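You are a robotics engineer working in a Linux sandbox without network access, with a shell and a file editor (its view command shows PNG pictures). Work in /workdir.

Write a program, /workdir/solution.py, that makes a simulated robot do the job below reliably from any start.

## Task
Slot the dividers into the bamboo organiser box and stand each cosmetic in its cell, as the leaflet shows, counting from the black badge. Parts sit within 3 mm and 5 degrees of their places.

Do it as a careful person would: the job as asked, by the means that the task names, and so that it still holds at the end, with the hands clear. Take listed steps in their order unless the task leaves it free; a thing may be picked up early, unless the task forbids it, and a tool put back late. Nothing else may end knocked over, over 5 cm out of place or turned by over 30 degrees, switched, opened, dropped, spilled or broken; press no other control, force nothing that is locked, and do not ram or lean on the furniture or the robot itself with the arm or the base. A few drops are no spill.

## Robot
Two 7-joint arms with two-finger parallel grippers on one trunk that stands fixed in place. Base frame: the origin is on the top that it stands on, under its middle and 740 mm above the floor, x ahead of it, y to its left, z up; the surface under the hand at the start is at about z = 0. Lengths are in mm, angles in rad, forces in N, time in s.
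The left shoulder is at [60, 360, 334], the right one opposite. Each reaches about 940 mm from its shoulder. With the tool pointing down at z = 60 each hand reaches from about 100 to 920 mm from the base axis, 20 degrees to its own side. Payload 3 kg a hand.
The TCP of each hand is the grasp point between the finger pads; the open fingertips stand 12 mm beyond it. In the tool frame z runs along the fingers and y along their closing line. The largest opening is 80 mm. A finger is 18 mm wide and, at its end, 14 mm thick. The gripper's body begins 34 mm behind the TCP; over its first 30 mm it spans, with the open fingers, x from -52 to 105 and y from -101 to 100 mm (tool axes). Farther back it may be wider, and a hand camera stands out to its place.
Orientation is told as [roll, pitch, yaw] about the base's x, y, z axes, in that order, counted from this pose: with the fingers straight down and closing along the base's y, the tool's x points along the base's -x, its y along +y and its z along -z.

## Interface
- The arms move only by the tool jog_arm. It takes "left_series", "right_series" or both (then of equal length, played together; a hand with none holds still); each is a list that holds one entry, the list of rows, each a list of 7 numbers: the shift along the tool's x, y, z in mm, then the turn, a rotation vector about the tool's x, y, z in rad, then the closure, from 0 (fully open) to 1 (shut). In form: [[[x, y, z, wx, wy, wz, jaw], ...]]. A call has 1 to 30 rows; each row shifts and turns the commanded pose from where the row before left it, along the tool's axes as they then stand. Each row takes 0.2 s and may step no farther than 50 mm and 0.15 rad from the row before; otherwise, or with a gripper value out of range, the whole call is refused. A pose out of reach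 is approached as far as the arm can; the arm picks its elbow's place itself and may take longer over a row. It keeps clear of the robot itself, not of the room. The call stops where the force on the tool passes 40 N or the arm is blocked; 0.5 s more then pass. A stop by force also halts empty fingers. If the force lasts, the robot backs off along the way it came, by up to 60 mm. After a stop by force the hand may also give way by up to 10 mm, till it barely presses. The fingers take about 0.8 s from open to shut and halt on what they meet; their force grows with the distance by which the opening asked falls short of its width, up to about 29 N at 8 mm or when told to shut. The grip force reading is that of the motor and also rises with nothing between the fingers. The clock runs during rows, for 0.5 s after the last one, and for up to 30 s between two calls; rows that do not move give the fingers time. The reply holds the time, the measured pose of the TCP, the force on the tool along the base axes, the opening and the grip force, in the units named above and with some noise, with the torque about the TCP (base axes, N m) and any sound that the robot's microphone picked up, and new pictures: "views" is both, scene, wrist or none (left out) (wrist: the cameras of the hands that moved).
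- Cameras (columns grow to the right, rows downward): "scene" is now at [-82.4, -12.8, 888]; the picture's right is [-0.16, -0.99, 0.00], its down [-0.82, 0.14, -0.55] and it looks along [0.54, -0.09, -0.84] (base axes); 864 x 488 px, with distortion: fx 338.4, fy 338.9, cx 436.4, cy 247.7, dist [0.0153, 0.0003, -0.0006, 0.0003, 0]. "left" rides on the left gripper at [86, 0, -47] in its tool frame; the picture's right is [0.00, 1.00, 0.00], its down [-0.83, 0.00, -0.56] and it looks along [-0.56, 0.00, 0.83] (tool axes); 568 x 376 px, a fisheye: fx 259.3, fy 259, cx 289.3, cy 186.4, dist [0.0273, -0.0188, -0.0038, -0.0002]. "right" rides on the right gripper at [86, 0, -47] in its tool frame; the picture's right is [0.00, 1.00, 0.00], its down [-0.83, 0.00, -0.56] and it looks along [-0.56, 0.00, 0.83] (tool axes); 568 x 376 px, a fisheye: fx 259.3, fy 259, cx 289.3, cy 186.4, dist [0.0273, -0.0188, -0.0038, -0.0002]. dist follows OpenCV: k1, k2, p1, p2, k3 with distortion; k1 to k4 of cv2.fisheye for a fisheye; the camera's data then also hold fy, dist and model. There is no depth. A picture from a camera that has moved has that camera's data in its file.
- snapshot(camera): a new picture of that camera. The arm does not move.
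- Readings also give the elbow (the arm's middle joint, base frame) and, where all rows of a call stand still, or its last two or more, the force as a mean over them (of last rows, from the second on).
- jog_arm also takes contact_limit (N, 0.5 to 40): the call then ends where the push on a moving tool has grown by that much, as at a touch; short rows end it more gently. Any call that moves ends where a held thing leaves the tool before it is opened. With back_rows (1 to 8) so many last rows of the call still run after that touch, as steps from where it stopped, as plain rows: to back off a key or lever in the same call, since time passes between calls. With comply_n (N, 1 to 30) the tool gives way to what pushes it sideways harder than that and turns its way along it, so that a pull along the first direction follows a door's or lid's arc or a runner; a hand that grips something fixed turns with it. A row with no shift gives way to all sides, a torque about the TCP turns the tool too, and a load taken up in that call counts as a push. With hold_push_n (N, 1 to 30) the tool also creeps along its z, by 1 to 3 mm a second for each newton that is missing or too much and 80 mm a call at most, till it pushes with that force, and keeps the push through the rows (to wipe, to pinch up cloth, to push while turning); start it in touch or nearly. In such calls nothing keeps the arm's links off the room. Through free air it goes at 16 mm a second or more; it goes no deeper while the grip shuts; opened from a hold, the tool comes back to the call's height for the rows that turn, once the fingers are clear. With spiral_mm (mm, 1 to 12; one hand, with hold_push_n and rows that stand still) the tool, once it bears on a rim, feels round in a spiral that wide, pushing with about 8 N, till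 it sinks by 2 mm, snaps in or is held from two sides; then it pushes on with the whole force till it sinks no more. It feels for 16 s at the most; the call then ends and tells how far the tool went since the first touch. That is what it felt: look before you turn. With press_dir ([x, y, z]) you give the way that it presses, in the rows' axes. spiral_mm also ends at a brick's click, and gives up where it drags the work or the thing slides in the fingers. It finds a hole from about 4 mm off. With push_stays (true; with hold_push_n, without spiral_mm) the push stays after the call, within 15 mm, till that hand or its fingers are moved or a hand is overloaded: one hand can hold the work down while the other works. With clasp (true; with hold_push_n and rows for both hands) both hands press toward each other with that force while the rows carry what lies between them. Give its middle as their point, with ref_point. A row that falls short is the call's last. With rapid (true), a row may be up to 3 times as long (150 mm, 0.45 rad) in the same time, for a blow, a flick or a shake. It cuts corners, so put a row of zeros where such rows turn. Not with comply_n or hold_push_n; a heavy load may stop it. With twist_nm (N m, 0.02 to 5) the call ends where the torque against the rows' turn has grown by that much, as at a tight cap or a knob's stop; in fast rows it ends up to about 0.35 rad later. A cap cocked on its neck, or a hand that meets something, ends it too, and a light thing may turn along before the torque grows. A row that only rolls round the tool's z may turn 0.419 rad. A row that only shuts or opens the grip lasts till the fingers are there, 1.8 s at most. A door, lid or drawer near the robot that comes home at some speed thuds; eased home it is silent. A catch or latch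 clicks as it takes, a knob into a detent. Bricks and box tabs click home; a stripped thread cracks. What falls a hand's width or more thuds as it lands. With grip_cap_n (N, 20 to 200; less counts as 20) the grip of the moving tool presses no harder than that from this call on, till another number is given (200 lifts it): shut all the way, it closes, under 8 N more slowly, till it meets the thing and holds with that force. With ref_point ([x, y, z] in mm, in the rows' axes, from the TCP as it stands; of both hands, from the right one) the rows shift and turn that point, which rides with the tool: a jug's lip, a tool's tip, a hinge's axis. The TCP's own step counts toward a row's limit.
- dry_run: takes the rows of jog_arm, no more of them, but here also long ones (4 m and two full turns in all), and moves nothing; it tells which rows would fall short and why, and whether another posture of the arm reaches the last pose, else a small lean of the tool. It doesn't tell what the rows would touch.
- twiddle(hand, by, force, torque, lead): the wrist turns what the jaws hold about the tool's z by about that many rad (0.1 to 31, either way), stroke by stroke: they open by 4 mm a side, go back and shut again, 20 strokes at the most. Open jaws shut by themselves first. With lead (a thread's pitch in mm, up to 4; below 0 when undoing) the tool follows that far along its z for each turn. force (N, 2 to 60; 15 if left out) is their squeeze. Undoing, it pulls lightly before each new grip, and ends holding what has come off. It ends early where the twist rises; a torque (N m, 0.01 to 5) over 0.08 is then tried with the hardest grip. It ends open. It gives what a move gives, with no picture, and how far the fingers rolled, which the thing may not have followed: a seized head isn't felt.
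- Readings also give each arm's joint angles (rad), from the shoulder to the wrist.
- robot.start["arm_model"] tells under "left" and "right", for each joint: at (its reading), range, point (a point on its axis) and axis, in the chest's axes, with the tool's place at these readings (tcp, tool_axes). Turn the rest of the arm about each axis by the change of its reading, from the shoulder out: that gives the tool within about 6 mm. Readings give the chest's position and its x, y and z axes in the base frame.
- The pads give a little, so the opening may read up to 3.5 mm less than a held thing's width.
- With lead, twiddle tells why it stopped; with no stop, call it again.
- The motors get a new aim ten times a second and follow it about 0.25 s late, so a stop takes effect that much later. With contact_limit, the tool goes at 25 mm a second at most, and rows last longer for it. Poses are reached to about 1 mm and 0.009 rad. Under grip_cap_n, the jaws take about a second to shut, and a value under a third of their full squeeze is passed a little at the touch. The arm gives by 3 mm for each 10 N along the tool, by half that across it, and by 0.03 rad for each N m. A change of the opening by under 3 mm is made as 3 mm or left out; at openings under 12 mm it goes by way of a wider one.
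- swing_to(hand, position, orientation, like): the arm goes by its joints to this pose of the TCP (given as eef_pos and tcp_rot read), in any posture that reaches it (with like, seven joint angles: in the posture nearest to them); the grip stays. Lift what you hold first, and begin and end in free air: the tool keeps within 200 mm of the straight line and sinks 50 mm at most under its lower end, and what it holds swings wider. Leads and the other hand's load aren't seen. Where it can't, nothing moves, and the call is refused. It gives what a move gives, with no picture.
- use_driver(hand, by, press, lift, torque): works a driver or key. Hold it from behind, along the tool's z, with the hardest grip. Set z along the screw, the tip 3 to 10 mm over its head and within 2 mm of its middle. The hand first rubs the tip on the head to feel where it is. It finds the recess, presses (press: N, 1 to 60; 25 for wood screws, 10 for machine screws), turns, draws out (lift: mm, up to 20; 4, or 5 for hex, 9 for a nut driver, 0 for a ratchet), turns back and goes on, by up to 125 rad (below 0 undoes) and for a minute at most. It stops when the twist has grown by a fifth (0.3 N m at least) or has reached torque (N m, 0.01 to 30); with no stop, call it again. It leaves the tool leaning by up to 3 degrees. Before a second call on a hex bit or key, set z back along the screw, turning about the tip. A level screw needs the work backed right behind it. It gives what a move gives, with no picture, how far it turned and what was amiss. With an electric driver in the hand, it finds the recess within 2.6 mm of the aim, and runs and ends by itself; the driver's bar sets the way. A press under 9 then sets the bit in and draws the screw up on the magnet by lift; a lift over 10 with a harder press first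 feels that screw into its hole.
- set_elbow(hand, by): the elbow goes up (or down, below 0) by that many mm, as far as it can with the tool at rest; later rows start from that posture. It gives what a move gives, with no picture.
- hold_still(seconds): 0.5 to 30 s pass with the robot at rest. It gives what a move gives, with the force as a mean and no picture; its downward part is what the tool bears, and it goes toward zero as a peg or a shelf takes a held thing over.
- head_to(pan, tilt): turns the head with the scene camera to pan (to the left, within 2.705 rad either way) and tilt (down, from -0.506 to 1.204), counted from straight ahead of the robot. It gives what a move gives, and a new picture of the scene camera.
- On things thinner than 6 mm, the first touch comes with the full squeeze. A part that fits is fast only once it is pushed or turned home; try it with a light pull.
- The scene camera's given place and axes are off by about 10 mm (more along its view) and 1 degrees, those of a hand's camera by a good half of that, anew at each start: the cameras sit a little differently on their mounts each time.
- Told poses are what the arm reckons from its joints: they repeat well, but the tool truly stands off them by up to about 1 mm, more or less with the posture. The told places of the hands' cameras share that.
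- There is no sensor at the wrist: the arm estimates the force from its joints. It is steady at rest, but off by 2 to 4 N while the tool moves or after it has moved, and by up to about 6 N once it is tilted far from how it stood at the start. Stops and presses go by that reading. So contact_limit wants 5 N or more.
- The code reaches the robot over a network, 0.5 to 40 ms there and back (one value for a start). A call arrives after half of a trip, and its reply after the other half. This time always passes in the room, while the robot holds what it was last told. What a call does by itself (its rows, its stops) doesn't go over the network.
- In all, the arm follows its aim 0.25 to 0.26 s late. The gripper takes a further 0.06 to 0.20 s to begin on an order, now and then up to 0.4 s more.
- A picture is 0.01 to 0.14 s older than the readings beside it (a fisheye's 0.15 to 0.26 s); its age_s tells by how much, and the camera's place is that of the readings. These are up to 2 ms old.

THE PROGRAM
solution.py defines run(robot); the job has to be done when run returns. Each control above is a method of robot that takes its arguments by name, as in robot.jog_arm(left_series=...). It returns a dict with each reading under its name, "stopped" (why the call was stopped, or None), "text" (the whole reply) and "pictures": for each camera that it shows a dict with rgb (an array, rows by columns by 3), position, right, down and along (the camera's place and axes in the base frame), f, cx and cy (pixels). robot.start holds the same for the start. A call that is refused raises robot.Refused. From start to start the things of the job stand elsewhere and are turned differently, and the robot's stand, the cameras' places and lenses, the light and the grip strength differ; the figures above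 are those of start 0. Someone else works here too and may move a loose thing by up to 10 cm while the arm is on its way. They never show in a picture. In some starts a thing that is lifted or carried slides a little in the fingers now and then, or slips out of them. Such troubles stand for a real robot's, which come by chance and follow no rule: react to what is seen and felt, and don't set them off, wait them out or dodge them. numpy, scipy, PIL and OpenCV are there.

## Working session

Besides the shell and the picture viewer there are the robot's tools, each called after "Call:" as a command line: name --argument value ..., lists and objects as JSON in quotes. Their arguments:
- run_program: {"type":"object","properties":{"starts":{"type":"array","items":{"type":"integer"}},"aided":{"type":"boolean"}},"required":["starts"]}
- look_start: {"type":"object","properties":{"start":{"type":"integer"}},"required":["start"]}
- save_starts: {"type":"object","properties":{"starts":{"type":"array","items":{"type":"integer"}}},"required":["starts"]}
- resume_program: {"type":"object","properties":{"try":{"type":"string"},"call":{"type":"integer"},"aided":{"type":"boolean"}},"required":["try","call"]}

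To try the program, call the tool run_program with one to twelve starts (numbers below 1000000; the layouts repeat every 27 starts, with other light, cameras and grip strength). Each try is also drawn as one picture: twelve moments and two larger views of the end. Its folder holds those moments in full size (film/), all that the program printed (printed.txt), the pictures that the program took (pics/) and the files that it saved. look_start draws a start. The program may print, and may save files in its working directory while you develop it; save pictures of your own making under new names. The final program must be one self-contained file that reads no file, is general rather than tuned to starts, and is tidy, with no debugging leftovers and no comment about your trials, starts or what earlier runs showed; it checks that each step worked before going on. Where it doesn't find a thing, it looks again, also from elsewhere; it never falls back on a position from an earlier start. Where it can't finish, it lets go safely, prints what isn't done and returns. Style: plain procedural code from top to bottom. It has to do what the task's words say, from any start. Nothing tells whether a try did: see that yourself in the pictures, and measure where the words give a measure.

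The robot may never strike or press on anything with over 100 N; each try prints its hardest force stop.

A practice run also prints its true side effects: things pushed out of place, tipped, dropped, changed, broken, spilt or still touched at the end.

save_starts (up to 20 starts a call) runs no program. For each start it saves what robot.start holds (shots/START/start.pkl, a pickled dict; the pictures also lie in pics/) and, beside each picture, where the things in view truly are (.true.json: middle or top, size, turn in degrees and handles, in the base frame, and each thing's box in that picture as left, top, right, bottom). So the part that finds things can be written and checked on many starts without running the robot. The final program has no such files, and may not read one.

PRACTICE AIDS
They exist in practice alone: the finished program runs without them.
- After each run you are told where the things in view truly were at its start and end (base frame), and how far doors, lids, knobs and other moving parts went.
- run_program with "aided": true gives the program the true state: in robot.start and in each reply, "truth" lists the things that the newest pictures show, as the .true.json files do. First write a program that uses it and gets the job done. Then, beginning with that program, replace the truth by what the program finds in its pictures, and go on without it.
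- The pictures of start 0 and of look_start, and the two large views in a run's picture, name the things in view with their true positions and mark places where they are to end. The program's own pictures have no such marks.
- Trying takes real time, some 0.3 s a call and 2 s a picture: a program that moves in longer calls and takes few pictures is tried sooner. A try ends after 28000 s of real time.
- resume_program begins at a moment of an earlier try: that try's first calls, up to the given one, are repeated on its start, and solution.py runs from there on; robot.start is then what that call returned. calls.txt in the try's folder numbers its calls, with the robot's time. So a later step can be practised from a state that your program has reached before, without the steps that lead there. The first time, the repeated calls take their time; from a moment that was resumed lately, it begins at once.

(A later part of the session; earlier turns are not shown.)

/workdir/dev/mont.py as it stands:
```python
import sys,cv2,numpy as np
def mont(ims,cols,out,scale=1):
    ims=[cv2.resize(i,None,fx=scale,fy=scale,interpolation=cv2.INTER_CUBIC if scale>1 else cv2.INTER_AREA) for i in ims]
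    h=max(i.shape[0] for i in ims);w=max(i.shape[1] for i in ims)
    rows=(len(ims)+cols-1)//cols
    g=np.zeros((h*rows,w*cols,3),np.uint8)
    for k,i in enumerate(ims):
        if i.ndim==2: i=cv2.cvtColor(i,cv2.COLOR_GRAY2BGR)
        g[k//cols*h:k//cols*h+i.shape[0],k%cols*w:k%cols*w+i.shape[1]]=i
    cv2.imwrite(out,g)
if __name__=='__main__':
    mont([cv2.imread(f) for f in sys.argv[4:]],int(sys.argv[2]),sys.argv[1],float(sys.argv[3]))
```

```bash
cd /workdir && cat src/e_setup.py src/f_watch.py
```

```text
# ---------------------------------------------------------------- the mat, the box and the leaflet

def table_grid(height, step):
    return lattice(np.arange(0, 1000, step), np.arange(-750, 750, step), [height])[:, :, 0]


def spot_mat(job, views):
    """Finds the mat. Its frame has x along its length and y toward the robot."""
    grid = table_grid(job.level, 4)
    mask = ndimage.binary_opening(label_share(views, grid, LABELS["mat"]) > 0.4, iterations=2)
    patches, count = ndimage.label(ndimage.binary_dilation(mask, iterations=3))
    if not count:
        return False
    largest = mask & (patches == np.bincount(patches[mask]).argmax())
    middle, size, angle = cv2.minAreaRect(grid[largest][:, :2].astype(np.float32))
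    if min(size) < 200:
        return False
    yaw = (np.radians(angle) + (size[0] < size[1]) * np.pi / 2) % np.pi
    job.mat, job.mat_half = pose((*middle, job.level), (0, 0, yaw)), np.sort(size)[::-1] / 2
    return True


def spot_box(job, views):
    """The rough pose of the box: a bamboo-coloured frame with no bamboo round it."""
    step = 3
    grid = table_grid(job.level + BOX_HEIGHT, step)
    bamboo = count = 0
    for view in views:
        colours, valid = colours_at(view, grid), labels_at(view, grid)[1]
        warmth = (colours[..., 1] - colours[..., 2]) / (np.abs(colours).mean(-1) + 0.05)
        bamboo, count = bamboo + valid * np.clip((warmth - 0.08) / 0.12, 0, 1), count + valid
    bamboo = bamboo / np.maximum(count, 1)
    window = lattice(*[np.arange(-120, 121, step)] * 2, [0])[:, :, 0]
    best, frame = 0.4, None
    for yaw in np.arange(0, np.pi, 0.05):
        beyond = (np.abs(into(pose(turn=(0, 0, yaw)), window)[..., :2]) - BOX_OUTER).max(-1)
        wall, outside = (beyond > -9) & (beyond <= 0), (beyond > 0) & (beyond < 10)
        score = cv2.filter2D(bamboo, -1, wall / wall.sum() - outside / outside.sum()) * on_mat(job, grid, 40)
        if score.max() > best:
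            best, frame = score.max(), pose(grid.reshape(-1, 3)[score.argmax()], (0, 0, yaw))
    return frame


def find_workplace(job):
    """Finds the mat and the box with the head camera, or else with the hand cameras."""
    for arm in job.arms:
        park(job, arm)
    for pan, tilt in ((None, None), (0, 1.0), (0.5, 0.95), (-0.5, 0.95)):
        reply = job.robot.snapshot(camera="scene") if pan is None else job.robot.head_to(pan=pan, tilt=tilt)
        views = [new_view(reply["pictures"]["scene"], new_camera())]
        job.box.pose = spot_box(job, views) if spot_mat(job, views) else None
        if job.box.pose is not None:
            return
    views = [view for y in (-250, 0, 250) for x in (420, 580)
             for view in look(job, np.array([x, y, job.level]), 0, 0.25, 420)]
    job.box.pose = spot_box(job, views) if views and spot_mat(job, views) else None
    if job.box.pose is None:
        raise RuntimeError("the box was not found")


def calibrate(job, arm):
    """Learns how the hand's camera sits from views all round the box."""
    box = job.box
    for attempt in range(3):
        easy = easy_yaw(arm, box.pose[:3, 3]) + 0.2 * attempt
        views = look(job, box.pose[:3, 3], easy - 1.6, 0.3, 240 + 40 * attempt, [arm])
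        rough = spot_box(job, views) if views else None
        if rough is None:
            find_workplace(job)
            continue
        box.pose = rough
        for turn, pitch, distance, roll, aside in ((-1.4, 0, 150, 0, 0), (-0.7, 0, 190, 0.3, -70),
                                                   (0, 0.5, 190, -0.3, 70), (0.3, 0.1, 190, 0, 110),
                                                   (0.8, 0.1, 190, 0, -110), (1.6, 0, 150, 0, 0)):
            views += look(job, rough[:3, 3], easy + turn, pitch, distance, [arm], roll, aside)
        fit_mount(job, views, arm.camera)
        if len(views) >= 4 and all(fit(job, [view], box, box.pose, FIXED, [2])[1] > 0.7 for view in views):
            return box.pose[2, 3]
        arm.camera.mount, box.pose = np.eye(4), rough
    raise RuntimeError(f"the {arm.name} camera could not be calibrated")


def find_badge(job):
    """Turns the box's frame so that the badge is on its -y wall."""
    box = job.box
    for pitch, turn in ((-0.2, 0), (-0.35, 0.4), (-0.1, -0.4), (0, 0)):
        contrast = {}
        for side in (-1, 1):
            wall = out_of(box.pose, lattice(np.arange(-50, 51, 2), [side * BOX_OUTER[1]], [-23, -20, -17])[:, 0])
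            middle, flanks = np.abs(np.arange(-50, 51, 2)) < 20, np.abs(np.arange(-50, 51, 2)) > 28
            for view in look(job, wall.mean((0, 1)), yaw_of(box.pose) - side * np.pi / 2 + turn, pitch, 210):
                colours = colours_at(view, wall).mean(1)
                warmth, visible = colours[:, 1] - colours[:, 2], in_sight(job, view, wall[:, 1], box)
                if min((visible & middle).sum(), (visible & flanks).sum()) > 4:
                    contrast[side] = 1 - np.median(warmth[visible & middle]) / max(
                        np.median(warmth[visible & flanks]), 0.02)
        marked = [side for side in (-1, 1) if contrast.get(side, 0.45) > contrast.get(-side, 0.45) + 0.3]
        if marked:
            box.pose = box.pose @ pose(turn=(0, 0, np.pi * (marked[0] > 0)))
            return
    raise RuntimeError("the badge was not found")


def match_cells(colours):
    """Gives each cosmetic its cell from the plan's colours by cell, radius (mm) and angle, or None."""
    middle, ring, floor = (np.median(zone, axis=(1, 2)) for zone in
                           (colours[:, :6], colours[:, 10:13], colours[:, 18:21, 4::8]))
    contrast = np.linalg.norm(np.log((middle + 0.05) / (floor + 0.05)), axis=1)
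    capped = np.ptp(middle, axis=1) < 0.5 * np.ptp(ring, axis=1)
    hue, saturation = hue_and_saturation(np.where(capped[:, None], ring, middle)[None])
    costs = np.vstack([np.abs(hue - np.mean(HUES[colour][:2])) + 30 * np.abs(saturation - np.mean(HUES[colour][2:]))
                       + 50 * (capped != (kind == "varnish")) + 200 * np.maximum(0.3 - contrast, 0)
                       for kind, colour in KIT])
    rows, cells = optimize.linear_sum_assignment(costs)
    if costs[rows, cells].max() > 40 or np.delete(contrast, cells).max() > contrast[cells].min():
        return None
    return [CELLS[cell] for cell in cells]


def read_plan(view, sheet):
    """Looks near the given plane for the drawing of the box from above, which has the badge's
    wall at the bottom. Gives the cell of each cosmetic and the drawing's corners, or None."""
    step = 0.6
    grid = out_of(sheet, lattice(np.arange(-450, 450, step), np.arange(330, -60, -step), [0])[:, :, 0])
    grid = grid.transpose(1, 0, 2)
    image, valid = np.maximum(colours_at(view, grid), 0), labels_at(view, grid)[1]
    saturation = hue_and_saturation(cv2.GaussianBlur(image, (0, 0), 1))[1]
    target = np.float32([(-1, 1), (1, 1), (1, -1), (-1, -1)]) * np.float32(BOX_OUTER)
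    angles = np.arange(32) * np.pi / 16
    discs = np.array(CELLS)[:, None, None] + np.arange(21)[:, None, None] * np.c_[np.cos(angles), np.sin(angles)]
    for least in (0.28, 0.34, 0.22, 0.4, 0.46):
        ink = cv2.morphologyEx(np.uint8((saturation > least) & valid), cv2.MORPH_CLOSE, np.ones((5, 5)))
        ink = cv2.morphologyEx(ink, cv2.MORPH_OPEN, np.ones((5, 5)))
        for contour in cv2.findContours(ink, cv2.RETR_LIST, cv2.CHAIN_APPROX_NONE)[0]:
            corners = quadrilateral(contour[:, 0]) if 2000 < cv2.contourArea(contour) * step ** 2 < 16000 else None
            if corners is None:
                continue
            warp = cv2.getPerspectiveTransform(target, corners)
            pixels = cv2.perspectiveTransform(discs.reshape(len(CELLS), -1, 2), warp).astype(np.float32)
            plan = match_cells(cv2.remap(image, pixels, None, cv2.INTER_LINEAR).reshape(*discs.shape[:3], 3))
            if plan:
                return plan, out_of(sheet, np.c_[corners * (step, -step) + (-450, 330), np.zeros(4)])
    return None


def quadrilateral(contour):
    """The corners of a contour with four straight sides, clockwise from the top left, or None."""
    rough = contour[[np.argmax(contour @ way) for way in ((-1, -1), (1, -1), (1, 1), (-1, 1))]]
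    lines, straight = [], 0
    for start, end in zip(rough, np.roll(rough, -1, axis=0)):
        near = contour[np.abs((contour - start) @ (unit(end - start)[::-1] * (1, -1))) < 4]
        along_x, along_y, x, y = cv2.fitLine(near.astype(np.float32), cv2.DIST_L1, 0, 0.01, 0.01).ravel()
        lines.append((along_y, -along_x, along_x * y - along_y * x))
        straight += len(near)
    corners = np.cross(np.roll(lines, 1, axis=0), lines)
    if straight < 0.75 * len(contour) or np.abs(corners[:, 2]).min() < 0.8:
        return None
    return (corners[:, :2] / corners[:, 2:]).astype(np.float32)


def crossing(eyes, points):
    """The point nearest to the rays from the eyes through the points."""
    across = [np.eye(3) - np.outer(ray, ray) for ray in unit(np.array(points) - eyes)]
    return np.linalg.solve(sum(across), sum(matrix @ eye for matrix, eye in zip(across, eyes)))


def read_leaflet(job):
    """Looks along the mat's edges for the leaflet and reads its plan, until two views agree."""
    for side, share in itertools.product((1, -1), (0.4, 0, -0.4, 0.75, -0.75)):
        edge = job.mat @ pose((0, side * (job.mat_half[1] + 30), 0), (0, 0, np.pi * (side < 0)))
        sheet, facing = edge @ pose(turn=(1.03, 0, 0)), yaw_of(edge) + np.pi / 2
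        first = look(job, out_of(sheet, (share * job.mat_half[0], 90, 0)), facing, -0.45, 280)
        seen = read_plan(first[0], sheet) if first else None
        if not seen:
            continue
        readings = []
        for turn in (-0.3, 0.3, 0, -0.15, 0.15):
            for view in look(job, seen[1].mean(0), facing + turn, -0.45, 200):
                plan, corners = read_plan(view, sheet) or (None, None)
                readings.append((plan, view.pose[:3, 3], corners))
                _, eyes, outlines = zip(*[reading for reading in readings if reading[0] == plan])
                if plan and len(eyes) == 2:
                    add_leaflet(job, np.array([crossing(np.array(eyes), pair) for pair in zip(*outlines)]))
                    return plan
    raise RuntimeError("the leaflet could not be read")


def add_leaflet(job, corners):
    """Makes an obstacle of the sheet that has its plan at these corners."""
    along = (corners[1] + corners[2] - corners[0] - corners[3]) * (1, 1, 0)
    slope = np.arcsin(unit(corners[0] + corners[1] - corners[2] - corners[3])[2])
    frame = pose(corners.mean(0), (0, 0, np.arctan2(along[1], along[0]))) @ pose(turn=(slope, 0, 0))
    job.fixtures.append(new_obstacle("leaflet", (-380, -75, -4), (70, 255, 8), 12, frame))


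def overview(job, turn=0.0):
    """Pictures of the whole mat from over both of its long edges."""
    views = []
    for share, side in ((0.25, -1), (0.7, -1), (0.7, 1), (0.25, 1), (-0.2, 1), (-0.65, 1), (-0.65, -1), (-0.2, -1)):
        target = out_of(job.mat, (share * job.mat_half[0], 20 * side, 20))
        views += look(job, target, yaw_of(job.mat) - side * np.pi / 2 + turn, -0.1, 290)
    return views


# ---------------------------------------------------------------- keeping track of things

def close_views(job, place, yaw=0.0, distance=190):
    """Pictures of a place from four sides."""
    easy = easy_yaw(arms_for(job, place)[0], place)
    yaws = sorted(yaw + np.arange(4) * np.pi / 2, key=lambda angle: wrapped(angle - easy))
    return [view for angle in yaws
            for view in look(job, place, angle, -0.15, distance) or look(job, place, angle, 0.15, distance + 30)]


def track_box(job, views, start=None):
    """Follows the box, and the parts in it, to where the pictures show it."""
    box = job.box
    frame, match = fit(job, views, box, box.pose if start is None else start, ON_TABLE)
    if match < 0.5:
        return False
    for part in job.parts:
        if part.placed:
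            part.pose = frame @ between(box.pose, part.pose)
    box.pose = frame
    return True


def find_box_again(job, views):
    rough = spot_box(job, views)
    if rough is not None:
        rough = rough @ pose(turn=(0, 0, np.pi * (rough[:3, 0] @ job.box.pose[:3, 0] < 0)))
    if rough is None or not track_box(job, views, rough):
        raise RuntimeError("the box was not found again")
    if not any(part.placed for part in job.parts):
        find_badge(job)


def locate(job, views, part):
    """Finds a part in the overview, and looks from close by unless it plainly stands there."""
    found = []
    for _ in range(4):
        found = sorted(found + candidates(job, views, part), key=lambda candidate: -candidate[0])
        if found and found[0][0] > SURE and tilt_of(found[0][1]) < 0.07:
            part.pose = found[0][1]
            return
    hints = [(0.1, job.box.pose)] + ([] if part.last_seen is None else [(LIKELY, pose(part.last_seen))])
    best, visited = LIKELY, []
    for _, hint in sorted(found + hints, key=lambda candidate: -candidate[0]):
        place = np.array([*hint[:2, 3], job.level + 20])
        if best > SURE or len(visited) > 3 or any(np.linalg.norm(place - earlier) < 50 for earlier in visited):
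            continue
        visited.append(place)
        near = close_views(job, place)
        discount_table(job, near)
        guesses = [hint, *guess_poses(job, near, part, place)] if len(near) > 1 else []
        confidence, frame = best_fit(job, near, part, guesses)
        if confidence > best and confidence * newness(job, part, frame) > best:
            best, part.pose = confidence, frame


def survey(job):
    """Looks over the whole mat and finds whatever is not where it was."""
    views = overview(job, job.dice.uniform(-0.25, 0.25))
    if not views or not track_box(job, views):
        find_box_again(job, views)
    if not job.first_views:
        job.first_views = views
        spot_mat(job, views)
    discount_table(job, views)
    for part in job.parts:
        if part.pose is not None and not part.placed:
            if refit(job, views, part, part.pose, FIXED, [2])[0] < LIKELY:
                lose(part)
    for part in reversed(job.parts):
        if part.pose is None and part.tries < MOST_TRIES:
            locate(job, views, part)


def check_surroundings(job, view):
    """Raises an error if the picture shows that something is no longer where it was."""
    for thing in (job.box, *job.parts):
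        if thing.pose is None or thing.placed or any(thing is arm.load for arm in job.arms):
            continue
        points = out_of(thing.pose, thing.edges[::3, :3])
        if np.linalg.norm(points[0] - view.pose[:3, 3]) < 280 and in_sight(job, view, points, thing).mean() > 0.8:
            if thing is job.box:
                there = fit(job, [view], thing, thing.pose, ON_TABLE, (4, 2))[1] > 0.35
            else:
                there = (likeness(job, [view], thing, thing.pose) or 1) > 0.12
            if not there and thing.doubted < 3:
                thing.doubted += 1
                raise RuntimeError(f"the {name_of(thing)} is not where it was")


def add_holders(job):
    """Makes obstacles of the little blocks in which the dividers stand."""
    for part in job.parts:
        if part.kind in DIVIDERS and is_upright(part):
            job.fixtures += [new_obstacle("holder", (x - 5, y - 2.5, -18), (x + 5, y + 2.5, -6), 4, part.pose)
                             for x in (-41, 41) for y in (-5.5, 5.5)]


def misplacement(job, part):
    """How far a part is from its place, as a share of what is allowed."""
    error = between(job.box.pose @ part.goal, part.pose)
    return max(np.linalg.norm(error[:3, 3]) / 3.0, tilt_of(error) / np.radians(5))


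def confirm(job, views, part):
    """Checks in the pictures whether a part that was let go at its place sits there."""
    seat = job.box.pose @ part.goal
    if part.kind in DIVIDERS:
        part.pose, match = fit(job, views, part, seat, IN_SLOT if len(views) > 1 else FIXED, (3, 2, 2), seat[:3, :3])
        return match > 0.5 and misplacement(job, part) < 1
    confidence, part.pose = refit(job, views, part, seat, ON_TABLE, (10, 6, 4, 2, 2))
    return confidence > LIKELY and misplacement(job, part) < 0.7


def inspect(job, parts):
    """Looks at the box from all sides and notes which of these parts sit in their places."""
    box = job.box
    views = close_views(job, box.pose[:3, 3] + 15 * UP, yaw_of(box.pose) + 0.45, 200)
    if not views or not track_box(job, views):
        raise RuntimeError("the box is not where it was")
    for view in views:
        frame, match = fit(job, [view], box, box.pose, ON_TABLE, (3, 2, 2))
        if match > 0.5:
            view.pose = box.pose @ between(frame, view.pose)
    for part in parts:
        part.placed = confirm(job, views, part)
```

```bash
cd /workdir && cat src/g_handle.py src/h_rescue.py
```

```text
# ---------------------------------------------------------------- picking up and putting down

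def new_grip(held, width, cost, lean=0.0):
    """A way to hold a part. `held` is the tool's pose in the part's frame once the fingers are shut.
    `frame` is that pose before, which differs where the fingers right a leaning divider."""
    return SimpleNamespace(held=held, frame=pose(turn=(lean, 0, 0)) @ held, width=width,
                           span=width + 36 * np.sin(abs(lean)), cost=cost, gap=None, room=None)


def top_grips(part, aside=(), leans=()):
    if part.kind in DIVIDERS:
        return [new_grip(tool_pose((x, 0, 15), yaw), part.neck, abs(x) / 10 + 6 * abs(lean), lean)
                for x, lean, yaw in itertools.product((0, *aside), (0, *leans), (0, np.pi))]
    return [new_grip(tool_pose((0, 0, part.height / 2 - 6), yaw), part.neck, 0)
            for yaw in np.arange(24) * np.pi / 12]


def swept_hand(gap):
    """The space that the hand needs to come in along its fingers."""
    return hand_blocks(gap) - [(0, 0, 70), (0, 0, 0)]


def rank_grips(job, part, frame, grips, extras=(22, 12, 7)):
    """Gives each grip its opening and its room. Lists those that are free, the best first."""
    points, free = obstacles(job, part), []
    for grip in grips:
        tool = frame @ grip.frame
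        for extra in extras:
            grip.gap = min(grip.span + extra, 80)
            above = lowest(tool, hand_blocks(grip.gap)) > floor_at(job, tool[:3, 3]) + 0.4
            grip.room = room(points, tool, swept_hand(grip.gap), 8) if above and tool[2, 2] < -0.6 else None
            if grip.room is not None and grip.room > min(extra / 4, 4):
                free.append(grip)
                break
    return sorted(free, key=grip_cost)


def grip_cost(grip):
    return grip.cost - min(grip.room, (grip.gap - grip.span) / 2)


def choose_grip(job, part, grips):
    """A hand and a free grip within its reach, or None."""
    grips = rank_grips(job, part, part.pose, grips)
    for arm in arms_for(job, part.pose[:3, 3]):
        easy = easy_yaw(arm, part.pose[:3, 3])
        park(job, partner(job, arm))
        for grip in sorted(grips, key=lambda g: grip_cost(g) + abs(to_numbers(arm, part.pose @ g.frame)[6] - easy))[:12]:
            if can_reach(job, arm, backed(part.pose @ grip.frame, 80), part.pose @ grip.frame):
                return arm, grip
    return None


def close_on(job, arm, part, grip):
    """Hovers before a part, corrects the aim from a picture, goes in and grips it."""
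    giver = partner(job, arm)
    travel(job, arm, backed(part.pose @ grip.frame, 80), gap=grip.gap)
    view = snap(job, arm)
    check_surroundings(job, view)
    if giver.load:
        frame, match = fit(job, [view], part, part.pose, (3, 1, 3, 0.02, 0.1, 0.02), axes=giver.aim[:3, :3])
        giver.grip = between(giver.hand.pose, frame)
    else:
        frame, match = max((fit(job, [view], part, part.pose, (3, 3, *ON_TABLE[2:5], 0.05), reaches)
                            for reaches in ((3, 2, 2), (10, 6, 4, 2, 2))), key=lambda found: found[1])
    if match < 0.5 or (likeness(job, [view], part, frame) or 1) < 0.2:
        raise RuntimeError(f"the {name_of(part)} is not where it was")
    part.pose, part.placed = frame, False
    tool = frame @ grip.frame
    move(job, arm, backed(tool, 8), tool, step=5, touch=12)
    offset = between(arm.hand.pose, tool)[:3, 3]
    if offset[2] > 4:
        raise RuntimeError(f"the hand met something on its way to the {name_of(part)}")
    move(job, arm, gap=0)
    if not max(grip.width - 5, 2) < arm.opening < grip.width + 3:
        move(job, arm, gap=grip.gap)
        raise RuntimeError(f"the fingers missed the {name_of(part)}")
    arm.load, arm.held_opening = part, arm.opening
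    arm.grip = pose(offset * (1, 0, 1)) @ np.linalg.inv(grip.held)


def pick_up(job, arm, part, grip):
    close_on(job, arm, part, grip)
    move(job, arm, raised(arm.aim, max(job.level + 55 - foot_of(part, part.pose), 25)), step=12)


def let_go(job, arm, rise=75):
    arm.load = None
    move(job, arm, gap=min(arm.held_opening + 11, 80))
    move(job, arm, backed(arm.aim, 25), backed(arm.aim, rise), step=12)


def has_slid(job, arm, view):
    """Whether the hand's own picture shows its load elsewhere than where it was gripped."""
    part, tool = arm.load, arm.hand.pose
    frame, match = fit(job, [view], part, part.pose, SLIDING, (6, 4, 3, 2, 2), tool[:3, :3])
    return match < 0.52 or abs((frame - part.pose)[:3, 3] @ tool[:3, 2]) > (3.4 if part.kind in DIVIDERS else 2.3)


def side_view(job, arm):
    """A list with a picture of this hand's load from the other hand, if that can take one."""
    helper, tool = partner(job, arm), arm.hand.pose
    bearing = np.arctan2(tool[1, 3] - helper.rest[1, 3], tool[0, 3] - helper.rest[0, 3])
    yaws = yaw_of(tool) + np.array([-2.1, -1.57, -1, 1, 1.57, 2.1])
    pitch = -0.5 if arm.load.kind in DIVIDERS else -0.7
    for yaw, distance in itertools.product(sorted(yaws, key=lambda y: abs(wrapped(y - bearing))), (290, 360)):
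        if views := look(job, arm.load.pose[:3, 3], yaw, pitch, distance, [helper]):
            park(job, helper)
            return views
    return []


def measure_grip(job, arm):
    """Finds with both hand cameras how far the load has slid and swivelled in the fingers."""
    part = arm.load
    move(job, arm, raised(arm.aim, max(job.level + 85 - foot_of(part, part.pose), 0)), step=12)
    side, own = side_view(job, arm), snap(job, arm)
    check_loads(job)
    tool, spread = arm.hand.pose, SLIDING
    if side:
        part.pose, best = fit(job, side, part, part.pose, SWIVELLING, (3, 2, 2), tool[:3, :3])
        best, spread = max(best + 0.05, 0.45), SETTLING
        shifts = (0, 14, -14, 28, -28, 42, -42, 56, -56) if part.kind in DIVIDERS else (0,)
        for shift, swivel, slide in itertools.product(shifts, (0, 0.15, -0.15, 0.3, -0.3, 0.5, -0.5), (0, 8)):
            start = tool @ pose(turn=(0, swivel, 0)) @ pose((shift, 0, slide)) @ arm.grip
            frame, match = fit(job, side, part, start, SWIVELLING, (10, 8, 6, 4, 3, 2, 2), tool[:3, :3])
            if match > best + 0.03:
                best, part.pose = match, frame
    change = between(tool, part.pose) @ np.linalg.inv(arm.grip)
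    start = tool @ pose(change[:3, 3] * (1, 0, 1), turn_of(change) * (0, 1, 0)) @ arm.grip
    part.pose, _ = fit(job, [own], part, start, spread, (4, 3, 2, 2), tool[:3, :3])
    arm.grip = between(tool, part.pose)


def carrying(arm, frame):
    """The tool pose that brings the held part to the given pose."""
    return frame @ np.linalg.inv(arm.grip)


def best_turn(job, arm, seat, turns):
    """Of the turns about the vertical that suit a seat, the one that leaves the hand most room."""
    points, blocks = obstacles(job, arm.load), swept_hand(arm.held_opening + 11)

    def cost(turn):
        tool = carrying(arm, shifted(seat, np.r_[0, 0, 0, UP * turn]))
        twist = to_numbers(arm, tool)[6] - to_numbers(arm, arm.aim)[6]
        return abs(twist) + (5 - room(points, tool, blocks, 5)) ** 2 / 2

    for turn in sorted(turns, key=cost):
        if can_reach(job, arm, carrying(arm, shifted(seat, np.r_[0, 0, 0, UP * turn]))):
            return between(seat, shifted(seat, np.r_[0, 0, 0, UP * turn]))
    raise RuntimeError(f"the place of the {name_of(arm.load)} is out of reach")


def hover_over(job, arm, seat):
    points, tool = obstacles(job, arm.load), carrying(arm, seat)
    height = next((h for h in range(20, 160, 5) if is_free(job, arm, points, raised(tool, h), 12)), 160)
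    travel(job, arm, raised(tool, height))


def line_up(job, arm, goal, measured):
    """Brings the held part over its place in the box, checking both in a picture."""
    for _ in range(5):
        hover_over(job, arm, job.box.pose @ goal)
        view = snap(job, arm)
        check_loads(job)
        if not measured and has_slid(job, arm, view):
            measure_grip(job, arm)
            measured = True
        elif not track_box(job, [view]):
            move(job, arm, raised(arm.aim, 130))
            find_box_again(job, [snap(job, arm)])
        elif np.linalg.norm(between(job.box.pose @ goal, arm.load.pose)[:2, 3]) < 5:
            return job.box.pose @ goal
    raise RuntimeError(f"the {name_of(arm.load)} could not be lined up")


def lower(job, arm, seat):
    """Lowers the held part until it bears, and tells whether that is on its seat."""
    if not move(job, arm, carrying(arm, raised(seat, 6)), step=3, touch=10):
        move(job, arm, carrying(arm, raised(seat, -5)), step=1, touch=8)
    return arm.load.pose[2, 3] - seat[2, 3] < (8 if arm.load.kind in DIVIDERS else 12)


def lead_in(job, arm, seat):
    """Dips one end of a divider into the box, brings it to the wall and then levels the divider."""
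    end = np.sign(arm.grip[0, 0])
    corner = np.array([end * arm.load.half, 0, -18])
    steps = [seat @ pose(corner + (end * along, 0, height), (0, end * dip, 0)) @ pose(-corner)
             for along, height, dip in ((-2, 40, 0.07), (-2, 33, 0.07), (0.7, 32, 0.07), (0.5, 31, 0), (0, 26, 0))]
    return not move(job, arm, *(carrying(arm, step) for step in steps), step=2.5, turn=0.02, touch=10)


def put_in(job, arm):
    """Puts the held part into its place in the box and checks that it sits there."""
    part = arm.load
    turns = np.arange(48) * np.pi / 24
    if part.kind in DIVIDERS:
        slots = [pose((x, y, -BOX_DEPTH / 2), UP * yaw) for x, y, yaw in DIVIDERS[part.kind][4]]
        filled = [other.goal for other in job.parts if other.placed]
        part.goal = next(slot for slot in slots if not any(np.allclose(slot, goal) for goal in filled))
        turns = (0, np.pi)
    goal = part.goal @ best_turn(job, arm, job.box.pose @ part.goal, turns)
    for repeated in (False, True, True):
        seat = line_up(job, arm, goal, repeated)
        if room(obstacles(job, part), carrying(arm, seat), hand_blocks(arm.held_opening)) < 0:
            raise RuntimeError(f"the fingers have no room at the place of the {name_of(part)}")
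        move(job, arm, carrying(arm, raised(seat, part.pose[2, 3] - seat[2, 3])), step=5)
        if (part.kind not in DIVIDERS or lead_in(job, arm, seat)) and lower(job, arm, seat):
            let_go(job, arm)
            view = snap(job, arm)
            part.placed = track_box(job, [view]) and confirm(job, [view], part)
            if not part.placed:
                inspect(job, [part])
            if not part.placed:
                raise RuntimeError(f"the {name_of(part)} does not sit in its place")
            return
        move(job, arm, raised(arm.aim, 50), step=8)
        measure_grip(job, arm)
    raise RuntimeError(f"the {name_of(part)} does not go in")


def free_spot(job, part, away_from=None):
    """A point on the mat with much room round it, near the part."""
    grid = out_of(job.mat, block_points((*(70 - job.mat_half), 0), (*(job.mat_half - 70), 0), 10))
    points = obstacles(job, part)
    low = points[:, 2] < job.level + 15
    space = np.minimum(KDTree(points[~low, :2]).query(grid[:, :2])[0], 1.2 * KDTree(points[low, :2]).query(grid[:, :2])[0])
    if away_from is not None:
        space = np.minimum(space, np.linalg.norm((grid - away_from)[:, :2], axis=1) - 85)
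    return grid[np.argmax(np.minimum(space, part.half + 55) - 0.03 * np.linalg.norm(grid - part.pose[:3, 3], axis=1))]


def set_down(job, arm, attitude, away_from=None):
    """Puts the held part on a free spot of the mat, standing or lying as the given pose suggests."""
    part = arm.load
    park(job, partner(job, arm))
    seat = at_rest(job, part, pose(free_spot(job, part, away_from), turn_of(attitude)))
    seat = seat @ best_turn(job, arm, seat, np.arange(24) * np.pi / 12)
    hover_over(job, arm, seat)
    if has_slid(job, arm, snap(job, arm)):
        measure_grip(job, arm)
        hover_over(job, arm, seat)
    move(job, arm, carrying(arm, raised(seat, 20)), step=8)
    lower(job, arm, seat)
    let_go(job, arm)
    part.pose = at_rest(job, part, part.pose)


# ---------------------------------------------------------------- righting a fallen part

def side_grips(job, part):
    """Grips across a part, each drawn back along the fingers as far as the floor demands."""
    grips = []
    if part.kind in DIVIDERS:
        for x, face, yaw in itertools.product(spaced(11 - part.half, part.half - 11, 12), (-1, 1), (0, np.pi)):
            across = pose((x, 0, 0), (face * np.pi / 2, 0, 0))
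            grips += [(new_grip(across @ tool_pose(UP * 4, yaw, 0, lean), 36.0, 6 * abs(lean)), 7)
                      for lean in (0, -0.2, 0.2, -0.4, 0.4)]
            grips += [(new_grip(pose((x, 0, 0), (np.pi * (face < 0), 0, 0)) @ tool_pose(UP * 13, yaw, pitch),
                                4.0, 3 * abs(pitch)), 4) for pitch in (0, -0.75, 0.75)]
    else:
        spin = np.arctan2(part.pose[2, 1], part.pose[2, 0])
        for (z, radius, _), slant, lean, yaw in itertools.product(
                part.sides[2::3], (0, -0.35, 0.35, -0.75, 0.75), (0, -0.3, 0.3, np.pi / 2, np.pi), (0, np.pi)):
            frame = pose(UP * z, UP * (spin + lean)) @ pose(turn=(0, np.pi / 2 + slant, 0)) @ tool_pose(UP, yaw)
            grips.append((new_grip(frame, 2 * radius, 4 * abs(slant) + 4 * np.sin(abs(lean)) + abs(z + 16) / 8), 7))
    for grip, slack in grips:
        tool = part.pose @ grip.frame
        short = floor_at(job, tool[:3, 3]) + 0.6 - lowest(tool, hand_blocks(grip.width + 22))
        grip.frame = backed(grip.frame, np.clip(short / max(-tool[2, 2], 0.1), 0, slack))
    return [grip for grip, _ in grips]


def second_grips(part, grip):
    """The grips by the top that are free while the other hand holds the part, the best first."""
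    if grip.frame[2, 2] > 0.75:
        return []
    holding_hand = out_of(grip.frame, hand_skin(grip.width))
    seconds = top_grips(part, aside=(-40, -20, -8, 8, 20, 40))
    for second in seconds:
        second.gap = second.width + 22
        second.room = room(holding_hand, second.frame, swept_hand(second.gap), 11)
    return sorted((second for second in seconds if second.room > 5), key=grip_cost)


def plan_handover(job, part, grip):
    """For a grip across a fallen part: a giving hand, a pose in the air at which the other hand
    can take the part by its top, and that second grip. None if there is no such plan."""
    seconds, points = second_grips(part, grip), obstacles(job, part)
    for giver in arms_for(job, part.pose[:3, 3]):
        tool = part.pose @ grip.frame
        if not seconds or not can_reach(job, giver, backed(tool, 80), tool):
            continue
        first, second = grip.frame[:3, 2], seconds[0].frame[:3, 2]
        turn = Rotation.align_vectors([-UP, (0, -giver.side, 0)], unit(np.array([first + second, first - second])))[0]
        for second in seconds:
            meeting = pose(out_of(job.mat, (0, 40, 80)), turn.as_rotvec())
            bodies = [(np.eye(4), part.blocks), (grip.frame, swept_hand(60)), (second.frame, swept_hand(60))]
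            while meeting[2, 3] < 300 and any(room(points, meeting @ frame, blocks) < 15
                                              or lowest(meeting @ frame, blocks) < job.level + 15
                                              for frame, blocks in bodies):
                meeting = raised(meeting, 15)
            taking = meeting @ second.frame
            if (meeting[2, 3] < 300 and can_reach(job, partner(job, giver), backed(taking, 80), taking)
                    and can_reach(job, giver, meeting @ grip.frame)):
                return giver, meeting, second
    return None


def stand_up(job, part):
    """Takes one step toward having the part stand free, where it can be gripped by its top."""
    grips = side_grips(job, part)
    free = rank_grips(job, part, part.pose, grips)
    for arm in job.arms:
        park(job, arm)
    for grip in free[:40] if not is_upright(part) else []:
        plan = plan_handover(job, part, grip)
        if plan:
            giver, meeting, second = plan
            taker = partner(job, giver)
            pick_up(job, giver, part, grip)
            travel(job, giver, carrying(giver, meeting))
            close_on(job, taker, part, second)
            let_go(job, giver, 110)
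            set_down(job, taker, np.eye(4))
            return
    if clear_neighbour(job, part, grips):
        return
    choice = choose_grip(job, part, free)
    if choice:
        pick_up(job, choice[0], part, choice[1])
        set_down(job, choice[0], part.pose)
    else:
        raise RuntimeError(f"the {name_of(part)} cannot be gripped")


def clear_neighbour(job, part, grips):
    """Moves aside one of the fewest standing parts that bar a grip. Tells whether there was one."""
    movable = [other for other in job.parts if other is not part and is_upright(other)
               and not (other.placed and other.kind in DIVIDERS)]
    fixed, options = obstacles(job, part, *movable), []
    for grip in grips:
        tool, blocks = part.pose @ grip.frame, swept_hand(grip.width + 12)
        if grip.room is not None and room(fixed, tool, blocks, 3) >= 3:
            barring = [other for other in movable if room(skin_of([other]), tool, blocks, 3) < 3]
            if barring and second_grips(part, grip):
                options.append((grip.cost + sum(10 + 10 * other.placed for other in barring), barring))
    for _, barring in sorted(options, key=lambda option: option[0])[:5]:
        for other in barring:
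            choice = choose_grip(job, other, top_grips(other))
            if choice:
                pick_up(job, choice[0], other, choice[1])
                set_down(job, choice[0], np.eye(4), part.pose[:3, 3])
                return True
    return False
```

```bash
cd /workdir && cat src/y_run.py src/z_dev.py; cat dev/off.py dev/mk.py dev/lg.sh dev/trace.txt
```

```text
# ---------------------------------------------------------------- the job

def prepare(job):
    find_workplace(job)
    job.box.pose[2, 3] = np.mean([calibrate(job, arm) for arm in job.arms])
    job.level = job.mat[2, 3] = job.box.pose[2, 3] - BOX_HEIGHT
    find_badge(job)
    cosmetics = [part for part in job.parts if part.kind in PROFILES]
    for part, cell in zip(cosmetics, read_leaflet(job)):
        part.goal = pose((*cell, part.height / 2 - BOX_DEPTH))
    survey(job)
    add_holders(job)


def deal_with(job, part):
    """Puts a part into the box, or does the next thing that is needed for that."""
    if part.pose is None:
        raise RuntimeError(f"the {name_of(part)} is not in sight")
    for arm in job.arms:
        if arm.twisted:
            park(job, arm)
    if not is_upright(part):
        views = close_views(job, part.pose[:3, 3], yaw_of(part.pose) + 0.4, 170)
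        confidence, frame = best_fit(job, views, part, [part.pose] if views else [])
        if confidence < LIKELY:
            lose(part)
            raise RuntimeError(f"the {name_of(part)} is not where it was")
        part.pose = frame
    choice = (choose_grip(job, part, top_grips(part))
              or choose_grip(job, part, top_grips(part, (-40, 40), (-0.9, -0.6, -0.3, 0.3, 0.6, 0.9))))
    if choice:
        arm, grip = choice
        pick_up(job, arm, part, grip)
        put_in(job, arm)
    else:
        stand_up(job, part)


def free_hands(job, outward=0):
    """Draws the hands back from whatever they are at, and puts down what they hold."""
    for arm in sorted(job.arms, key=lambda arm: bool(arm.load)):
        if not arm.parked and not is_free(job, arm, skin_of(others(job, arm.hand, arm.load)), arm.aim, 40):
            start = pose(outward * unit((arm.aim[:3, 3] - arm.shoulder) * (1, 1, 0))) @ arm.aim
            move(job, arm, raised(start, 60) if arm.load else backed(start, 80), step=12)
        if arm.load:
            set_down(job, arm, POINT_DOWN @ arm.grip)
        if arm.aim[2, 3] < job.level + 150:
            move(job, arm, raised(arm.aim, job.level + 160 - arm.aim[2, 3]))


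def attempt(job, action, *arguments):
    """Runs an action and tells whether it went through."""
    try:
        action(job, *arguments)
        return True
    except (RuntimeError, job.robot.Refused) as trouble:
        print(f"Setback: {trouble}.")
        return False


def recover(job):
    for outward in (0, 0, 10, 25):
        if attempt(job, free_hands, outward) and attempt(job, survey):
            return
    raise RuntimeError("the work cannot go on")


def turn_in_line(job, part):
    """Within a step: first what has fallen into the box, then what stands, the nearest first."""
    if part.pose is None:
        return STEPS.index(part.kind), part.tries + 2, np.inf
    delay = -3 if over_box(job, part.pose[:3, 3], 20) else 2 * (not is_upright(part))
    return STEPS.index(part.kind), part.tries + delay, np.linalg.norm((part.pose - job.box.pose)[:3, 3])


def fill_in(job, parts):
    """Puts these parts in, in the leaflet's order, until a look from all sides finds no fault."""
    for _ in range(4):
        while waiting := [part for part in parts if not part.placed and part.tries < MOST_TRIES]:
            part = min(waiting, key=lambda candidate: turn_in_line(job, candidate))
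            part.tries += 1 if part.pose is not None else 3
            if not attempt(job, deal_with, part):
                recover(job)
        placed = [part for part in parts if part.placed]
        if not attempt(job, inspect, placed):
            recover(job)
        elif all(part.placed for part in placed):
            return


def assemble(job):
    for kinds in (STEPS[:1], STEPS[1:2], STEPS[2:]):
        fill_in(job, [part for part in job.parts if part.kind in kinds])


def run(robot):
    parts = [new_divider(kind) for kind, (*_, slots) in DIVIDERS.items() for _ in slots]
    parts += [new_cosmetic(kind, colour) for kind, colour in KIT]
    job = SimpleNamespace(
        robot=robot, arms=[new_arm(robot.start, "left", 1), new_arm(robot.start, "right", -1)],
        box=new_box(), parts=parts, fixtures=[], level=5.0, mat=None, mat_half=None, first_views=[],
        dice=np.random.default_rng(0))
    if attempt(job, prepare):
        attempt(job, assemble)
    attempt(job, free_hands)
    for arm in job.arms:
        attempt(job, park, arm)
    missing = [name_of(part) for part in parts if not part.placed]
    print(f"Not in place: {', '.join(missing)}." if missing else "All parts are in place.")


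# ---- development hooks
import pickle, sys, time, traceback
np.set_printoptions(precision=2, suppress=True, linewidth=200)
DEV = SimpleNamespace(pics=[], job=None, n=0, clock=0, truth=None, depth=0)
def log(*a):
    with open('log.txt', 'a') as f: print(f'{DEV.n:4d}', *a, file=f)
def brief(x):
    if isinstance(x, np.ndarray) and x.shape == (4, 4): return f'<{x[:3,3].round(1)} y{np.degrees(yaw_of(x)):.1f} t{np.degrees(tilt_of(x)):.1f}>'
    if isinstance(x, SimpleNamespace):
        return name_of(x) if hasattr(x, 'kind') else getattr(x, 'name', 'v' if hasattr(x, 'told') else '' if hasattr(x, 'robot') else ' '.join(f'{k}={brief(v)}' for k, v in vars(x).items()))
    if isinstance(x, (list, tuple)): return '(' + ','.join(brief(y) for y in x[:10] if not hasattr(y, "width") or len(x) < 5) + ')'
    if isinstance(x, float): return f'{x:.2f}'
    if isinstance(x, np.ndarray) and x.size > 7: return 'arr'
    return str(x)
def traced(name):
    f = globals()[name]
    def g(*a, **k):
        if a and hasattr(a[0], 'robot'): DEV.job = a[0]
        t = time.process_time()
        try: r = f(*a, **k)
        except RuntimeError as e:
            if not hasattr(e, 'seen'): log('ERR', name, e); e.seen = 1
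            raise
        log(name, brief(a[1:]), '->', brief(r), f'{time.process_time()-t:.1f}s'); return r
    globals()[name] = g
for _n in TRACE:
    if _n in globals(): traced(_n)
def jobstate():
    j = DEV.job
    if j is None: return None
    return dict(level=j.level, mat=getattr(j, 'mat', None), mat_half=getattr(j, 'mat_half', None), box=None if j.box.pose is None else j.box.pose.copy(),
                parts=[(t.kind, t.colour, t.pose, t.goal, t.placed) for t in j.parts], fixtures=[(t.kind, t.blocks, t.pose) for t in j.fixtures],
                arms={a.name: (a.hand.pose, a.camera.mount, a.grip if a.load else None) for a in j.arms})
class Spy:
    def __init__(s, robot): s.r = robot; s.start = robot.start; s.Refused = robot.Refused
    def __getattr__(s, name):
        def call(**k):
            r = getattr(s.r, name)(**k); DEV.n += 1
            stack = [f.name for f in traceback.extract_stack() if f.name in globals() and f.name not in ('run',)]
            if r.get('pictures'):
                DEV.truth = r.get('truth')
                DEV.pics.append(dict(n=DEV.n, stack=stack, pictures={c: {a: b for a, b in p.items() if a != 'rgb'} for c, p in r['pictures'].items()}, truth=r.get('truth'), job=jobstate()))
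            if name == 'dry_run' and 'fall short' in r['text']: log('  dry', stack[-2], r['text'][:110].replace('\n', ' '))
            if name in ('jog_arm', 'set_elbow', 'swing_to'):
                DEV.clock = r['clock']; h = k.get('hand') or ('left' if 'left_series' in k else 'right')
                with open('moves.txt', 'a') as f: print(DEV.n, r['clock'], '/'.join(stack[-4:-1]), h, len(k.get(h + '_series', [[]])[0]), r[h + '_eef_pos'], r[h + '_tcp_rot'], r[h + '_force'], r[h + '_finger_gap'], np.round(r[h + '_joint angles'], 1).tolist(), [l[:120] for l in r['text'].split('\n')[1:] if not l.startswith(('left_', 'right_', 'chest', 'head')) and 'allow a turn' not in l] or '', file=f)
            return r
        return call
_run = run
def run(robot):
    t = time.process_time()
    try: _run(Spy(robot))
    except Exception: log(traceback.format_exc()); print(traceback.format_exc()[-600:])
    finally:
        log('END clock', DEV.clock, 'cpu', round(time.process_time() - t), 'pics', len(DEV.pics))
        pickle.dump(dict(pics=DEV.pics, truth=robot.start.get('truth'), job=jobstate()), open('out.pkl', 'wb'))
NAMES = {'varnish': 'nail varnish', 'lipstick': 'lipstick tube', 'balm': 'balm stick', 'box': 'bamboo organiser box'}
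def vs_truth(t):
    if not DEV.truth or t.pose is None: return ''
    c = [q for q in DEV.truth if q['name'] == NAMES.get(t.kind, t.kind)]
    if not c: return ''
    p = t.pose[:3, 3] - (0, 0, 21 * (t.kind == 'box')); q = min(c, key=lambda q: np.linalg.norm(q['centre'] - p))
    return f"err{(p - q['centre']).round(1)} true y{q['yaw']} t{q['tilt']}"
def after(name, pick):
    f = globals()[name]
    def g(*a, **k):
        t = pick(a); del DEV.fits[:]; r = f(*a, **k)
        log('  ', name, brief(t), brief(t.pose), vs_truth(t), '->', brief(r), 'm', np.round(DEV.fits[-4:], 2)); return r
    globals()[name] = g
DEV.fits = []
_fit = fit
def fit(*a, **k):
    r = _fit(*a, **k); DEV.fits.append(r[1]); return r
after('close_on', lambda a: a[2]); after('has_slid', lambda a: a[1].load); after('measure_grip', lambda a: a[1].load); after('lower', lambda a: a[1].load); after('confirm', lambda a: a[2]); after('locate', lambda a: a[2])
import sys,glob,pickle,time
sys.path.insert(0,'/workdir/dev')
for f in sorted(glob.glob('/workdir/src/[a-y]_*.py')): exec(compile(open(f).read(),f,'exec'))
from mont import mont
np.set_printoptions(precision=2,suppress=True,linewidth=200)
COLS=['red','teal','purple','yellow','pink','red','orange','green','blue','yellow']
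KIND={'nail varnish':'varnish','lipstick tube':'lipstick','balm stick':'balm'}
def cam(): return SimpleNamespace(mount=np.eye(4),gain=np.full(3,1/140,np.float32),hand=None)
def truejob(T):
    job=SimpleNamespace(box=new_box(),parts=[],fixtures=[],arms=[],dice=np.random.default_rng(0),level=8.0); k=0
    for t in T:
        P=pose(t['centre'],(0,0,np.radians(t['yaw'])))
        if 'box' in t['name']: job.box.pose=P@pose((0,0,21)); continue
        if 'div' in t['name']: th=new_divider(t['name'])
        else: th=new_cosmetic(KIND[t['name']],COLS[k]); k+=1
        th.pose=P; job.parts.append(th)
    return job
PAL=np.array([[90,60,30],[230,170,210],[255,255,255],[0,0,0],[255,60,160],[255,0,0],[255,128,0],[255,255,0],[0,200,0],[0,200,200],[0,0,255],[130,0,200]],np.uint8)[:,::-1]
def bgr(v): return np.clip(v.image/v.gain,0,255).astype(np.uint8)[...,::-1].copy()
def labimg(v): return (PAL[v.labels]*np.where(v.valid,1,.4)[...,None]).astype(np.uint8)
def draw(job,v,things,s=2):
    im=cv2.resize(bgr(v),None,fx=s,fy=s,interpolation=cv2.INTER_CUBIC)
    for t in things:
        if t.pose is None or not len(t.edges): continue
        for u in project(v,outline(job,v,t,t.pose)[0]): cv2.circle(im,tuple(np.rint((u+.5)*s-.5).astype(int).tolist()),1,(0,255,0),-1)
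    return im
def load6(s):
    out=pickle.load(open(f'/workdir/runs/006_start{s}/out.pkl','rb')); job=truejob(out[0]['truth']); cams={h:cam() for h in('left','right','scene')}
    cal=pickle.load(open('/workdir/dev/cal.pkl','rb'))
    for h in('left','right'): cams[h].mount=pose(cal[s,h][:3],cal[s,h][3:])
    def V(r):
        h=list(r['pictures'])[0]; return new_view(r['pictures'][h],cams[h])
    return out,job,cams,V
def mkjob(s):
    job=SimpleNamespace(box=new_box(),parts=[],fixtures=[],arms=[],dice=np.random.default_rng(0),level=s['level'],mat=s['mat'],mat_half=s['mat_half']); job.box.pose=s['box']
    for k,c,p,g,pl in s['parts']:
        t=new_divider(k) if k in DIVIDERS else new_cosmetic(k,c); t.pose,t.goal,t.placed=p,g,pl; job.parts.append(t)
    for k,b,p in s['fixtures']: job.fixtures.append(new_obstacle(k,*b[0],12 if k=='leaflet' else 4,p))
    return job
def loadrun(d):
    d=glob.glob(f'/workdir/runs/{d}')[0]; o=pickle.load(open(d+'/out.pkl','rb'))
    fs=sorted([f for f in glob.glob(d+'/pics/*.png') if '/000_' not in f],key=lambda f:int(f.split('/')[-1].split('_')[0]))
    fs=fs[-len(o['pics']):]
    for r,f in zip(o['pics'],fs): r['file']=f
    return o
def V(r,mount=None):
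    h=list(r['pictures'])[0]; p=dict(r['pictures'][h]); p['rgb']=cv2.imread(r['file'])[...,::-1]
    c=cam()
    if h!='scene': c.mount=r['job']['arms'][h][1] if mount is None else mount
    return new_view(p,c)
# mk.py run call 'DROPS literal' 'python to run'  -> dev solution that restores the job state at that picture call
import sys,pickle,base64,subprocess
o=pickle.load(open(f'/workdir/runs/{sys.argv[1]}/out.pkl','rb'))
i=next(i for i,r in enumerate(o['pics']) if r['n']>=int(sys.argv[2])); print('resume at',o['pics'][i]['n'],o['pics'][i]['stack'][-3:],'next',o['pics'][i+1]['stack'][-2:])
open('/tmp/x.py','w').write(f'''
import base64
STATE=pickle.loads(base64.b64decode({base64.b64encode(pickle.dumps(o['pics'][i+1]['job']))!r}))
DROPS={sys.argv[3]}
'''+open('/workdir/dev/inject.py').read()+'''
def _run(robot):
    s=STATE
    job=SimpleNamespace(robot=robot,arms=[new_arm(robot.start,"left",1),new_arm(robot.start,"right",-1)],box=new_box(),parts=[],fixtures=[],level=s['level'],mat=s['mat'],mat_half=s['mat_half'],first_views=[],dice=np.random.default_rng(0))
    job.box.pose=s['box']; DEV.job=job
    for k,c,p,g,pl in s['parts']:
        t=new_divider(k) if k in DIVIDERS else new_cosmetic(k,c); t.pose,t.goal,t.placed=p,g,pl; job.parts.append(t)
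    for k,b,p in s['fixtures']: job.fixtures.append(new_obstacle(k,*b[0],12 if k=='leaflet' else 4,p))
    for a in job.arms: a.camera.mount=s['arms'][a.name][1]; a.gap=a.opening
    P=lambda *k: [p for p in job.parts if p.kind in k or name_of(p) in k]
    '''+sys.argv[4]+'''
    print([name_of(p) for p in job.parts if not p.placed])
''')
subprocess.run(['/workdir/dev/build.sh','/tmp/x.py'])
#!/bin/bash
# lg.sh run [from [to]]
f=/workdir/runs/$1/log.txt; p=$(grep -m1 " prepare " $f | awk '{print $1+1}'); a=${2:-${p:-0}}
awk -v a=$a -v b=${3:-999999} '$1>=a && $1<=b' $f | grep -v -E "lower|confirm.*True|has_slid.*False|plan_handover.*None|free_hands|survey ..|deal_with .*None|dry|close_on.*t0.0>|inspect|stand_up .*None" | sed 's/ -> None//; s/held=<[^>]*> //g; s/span=[0-9.]* //g; s/  */ /g; s/white //; s/black //; s/ divider//; s/ [0-9.]*s$//' | cut -c1-${W:-150} | head -${N:-30}
calibrate read_leaflet survey deal_with inspect free_hands stand_up clear_neighbour set_down find_box_again prepare plan_handover
```

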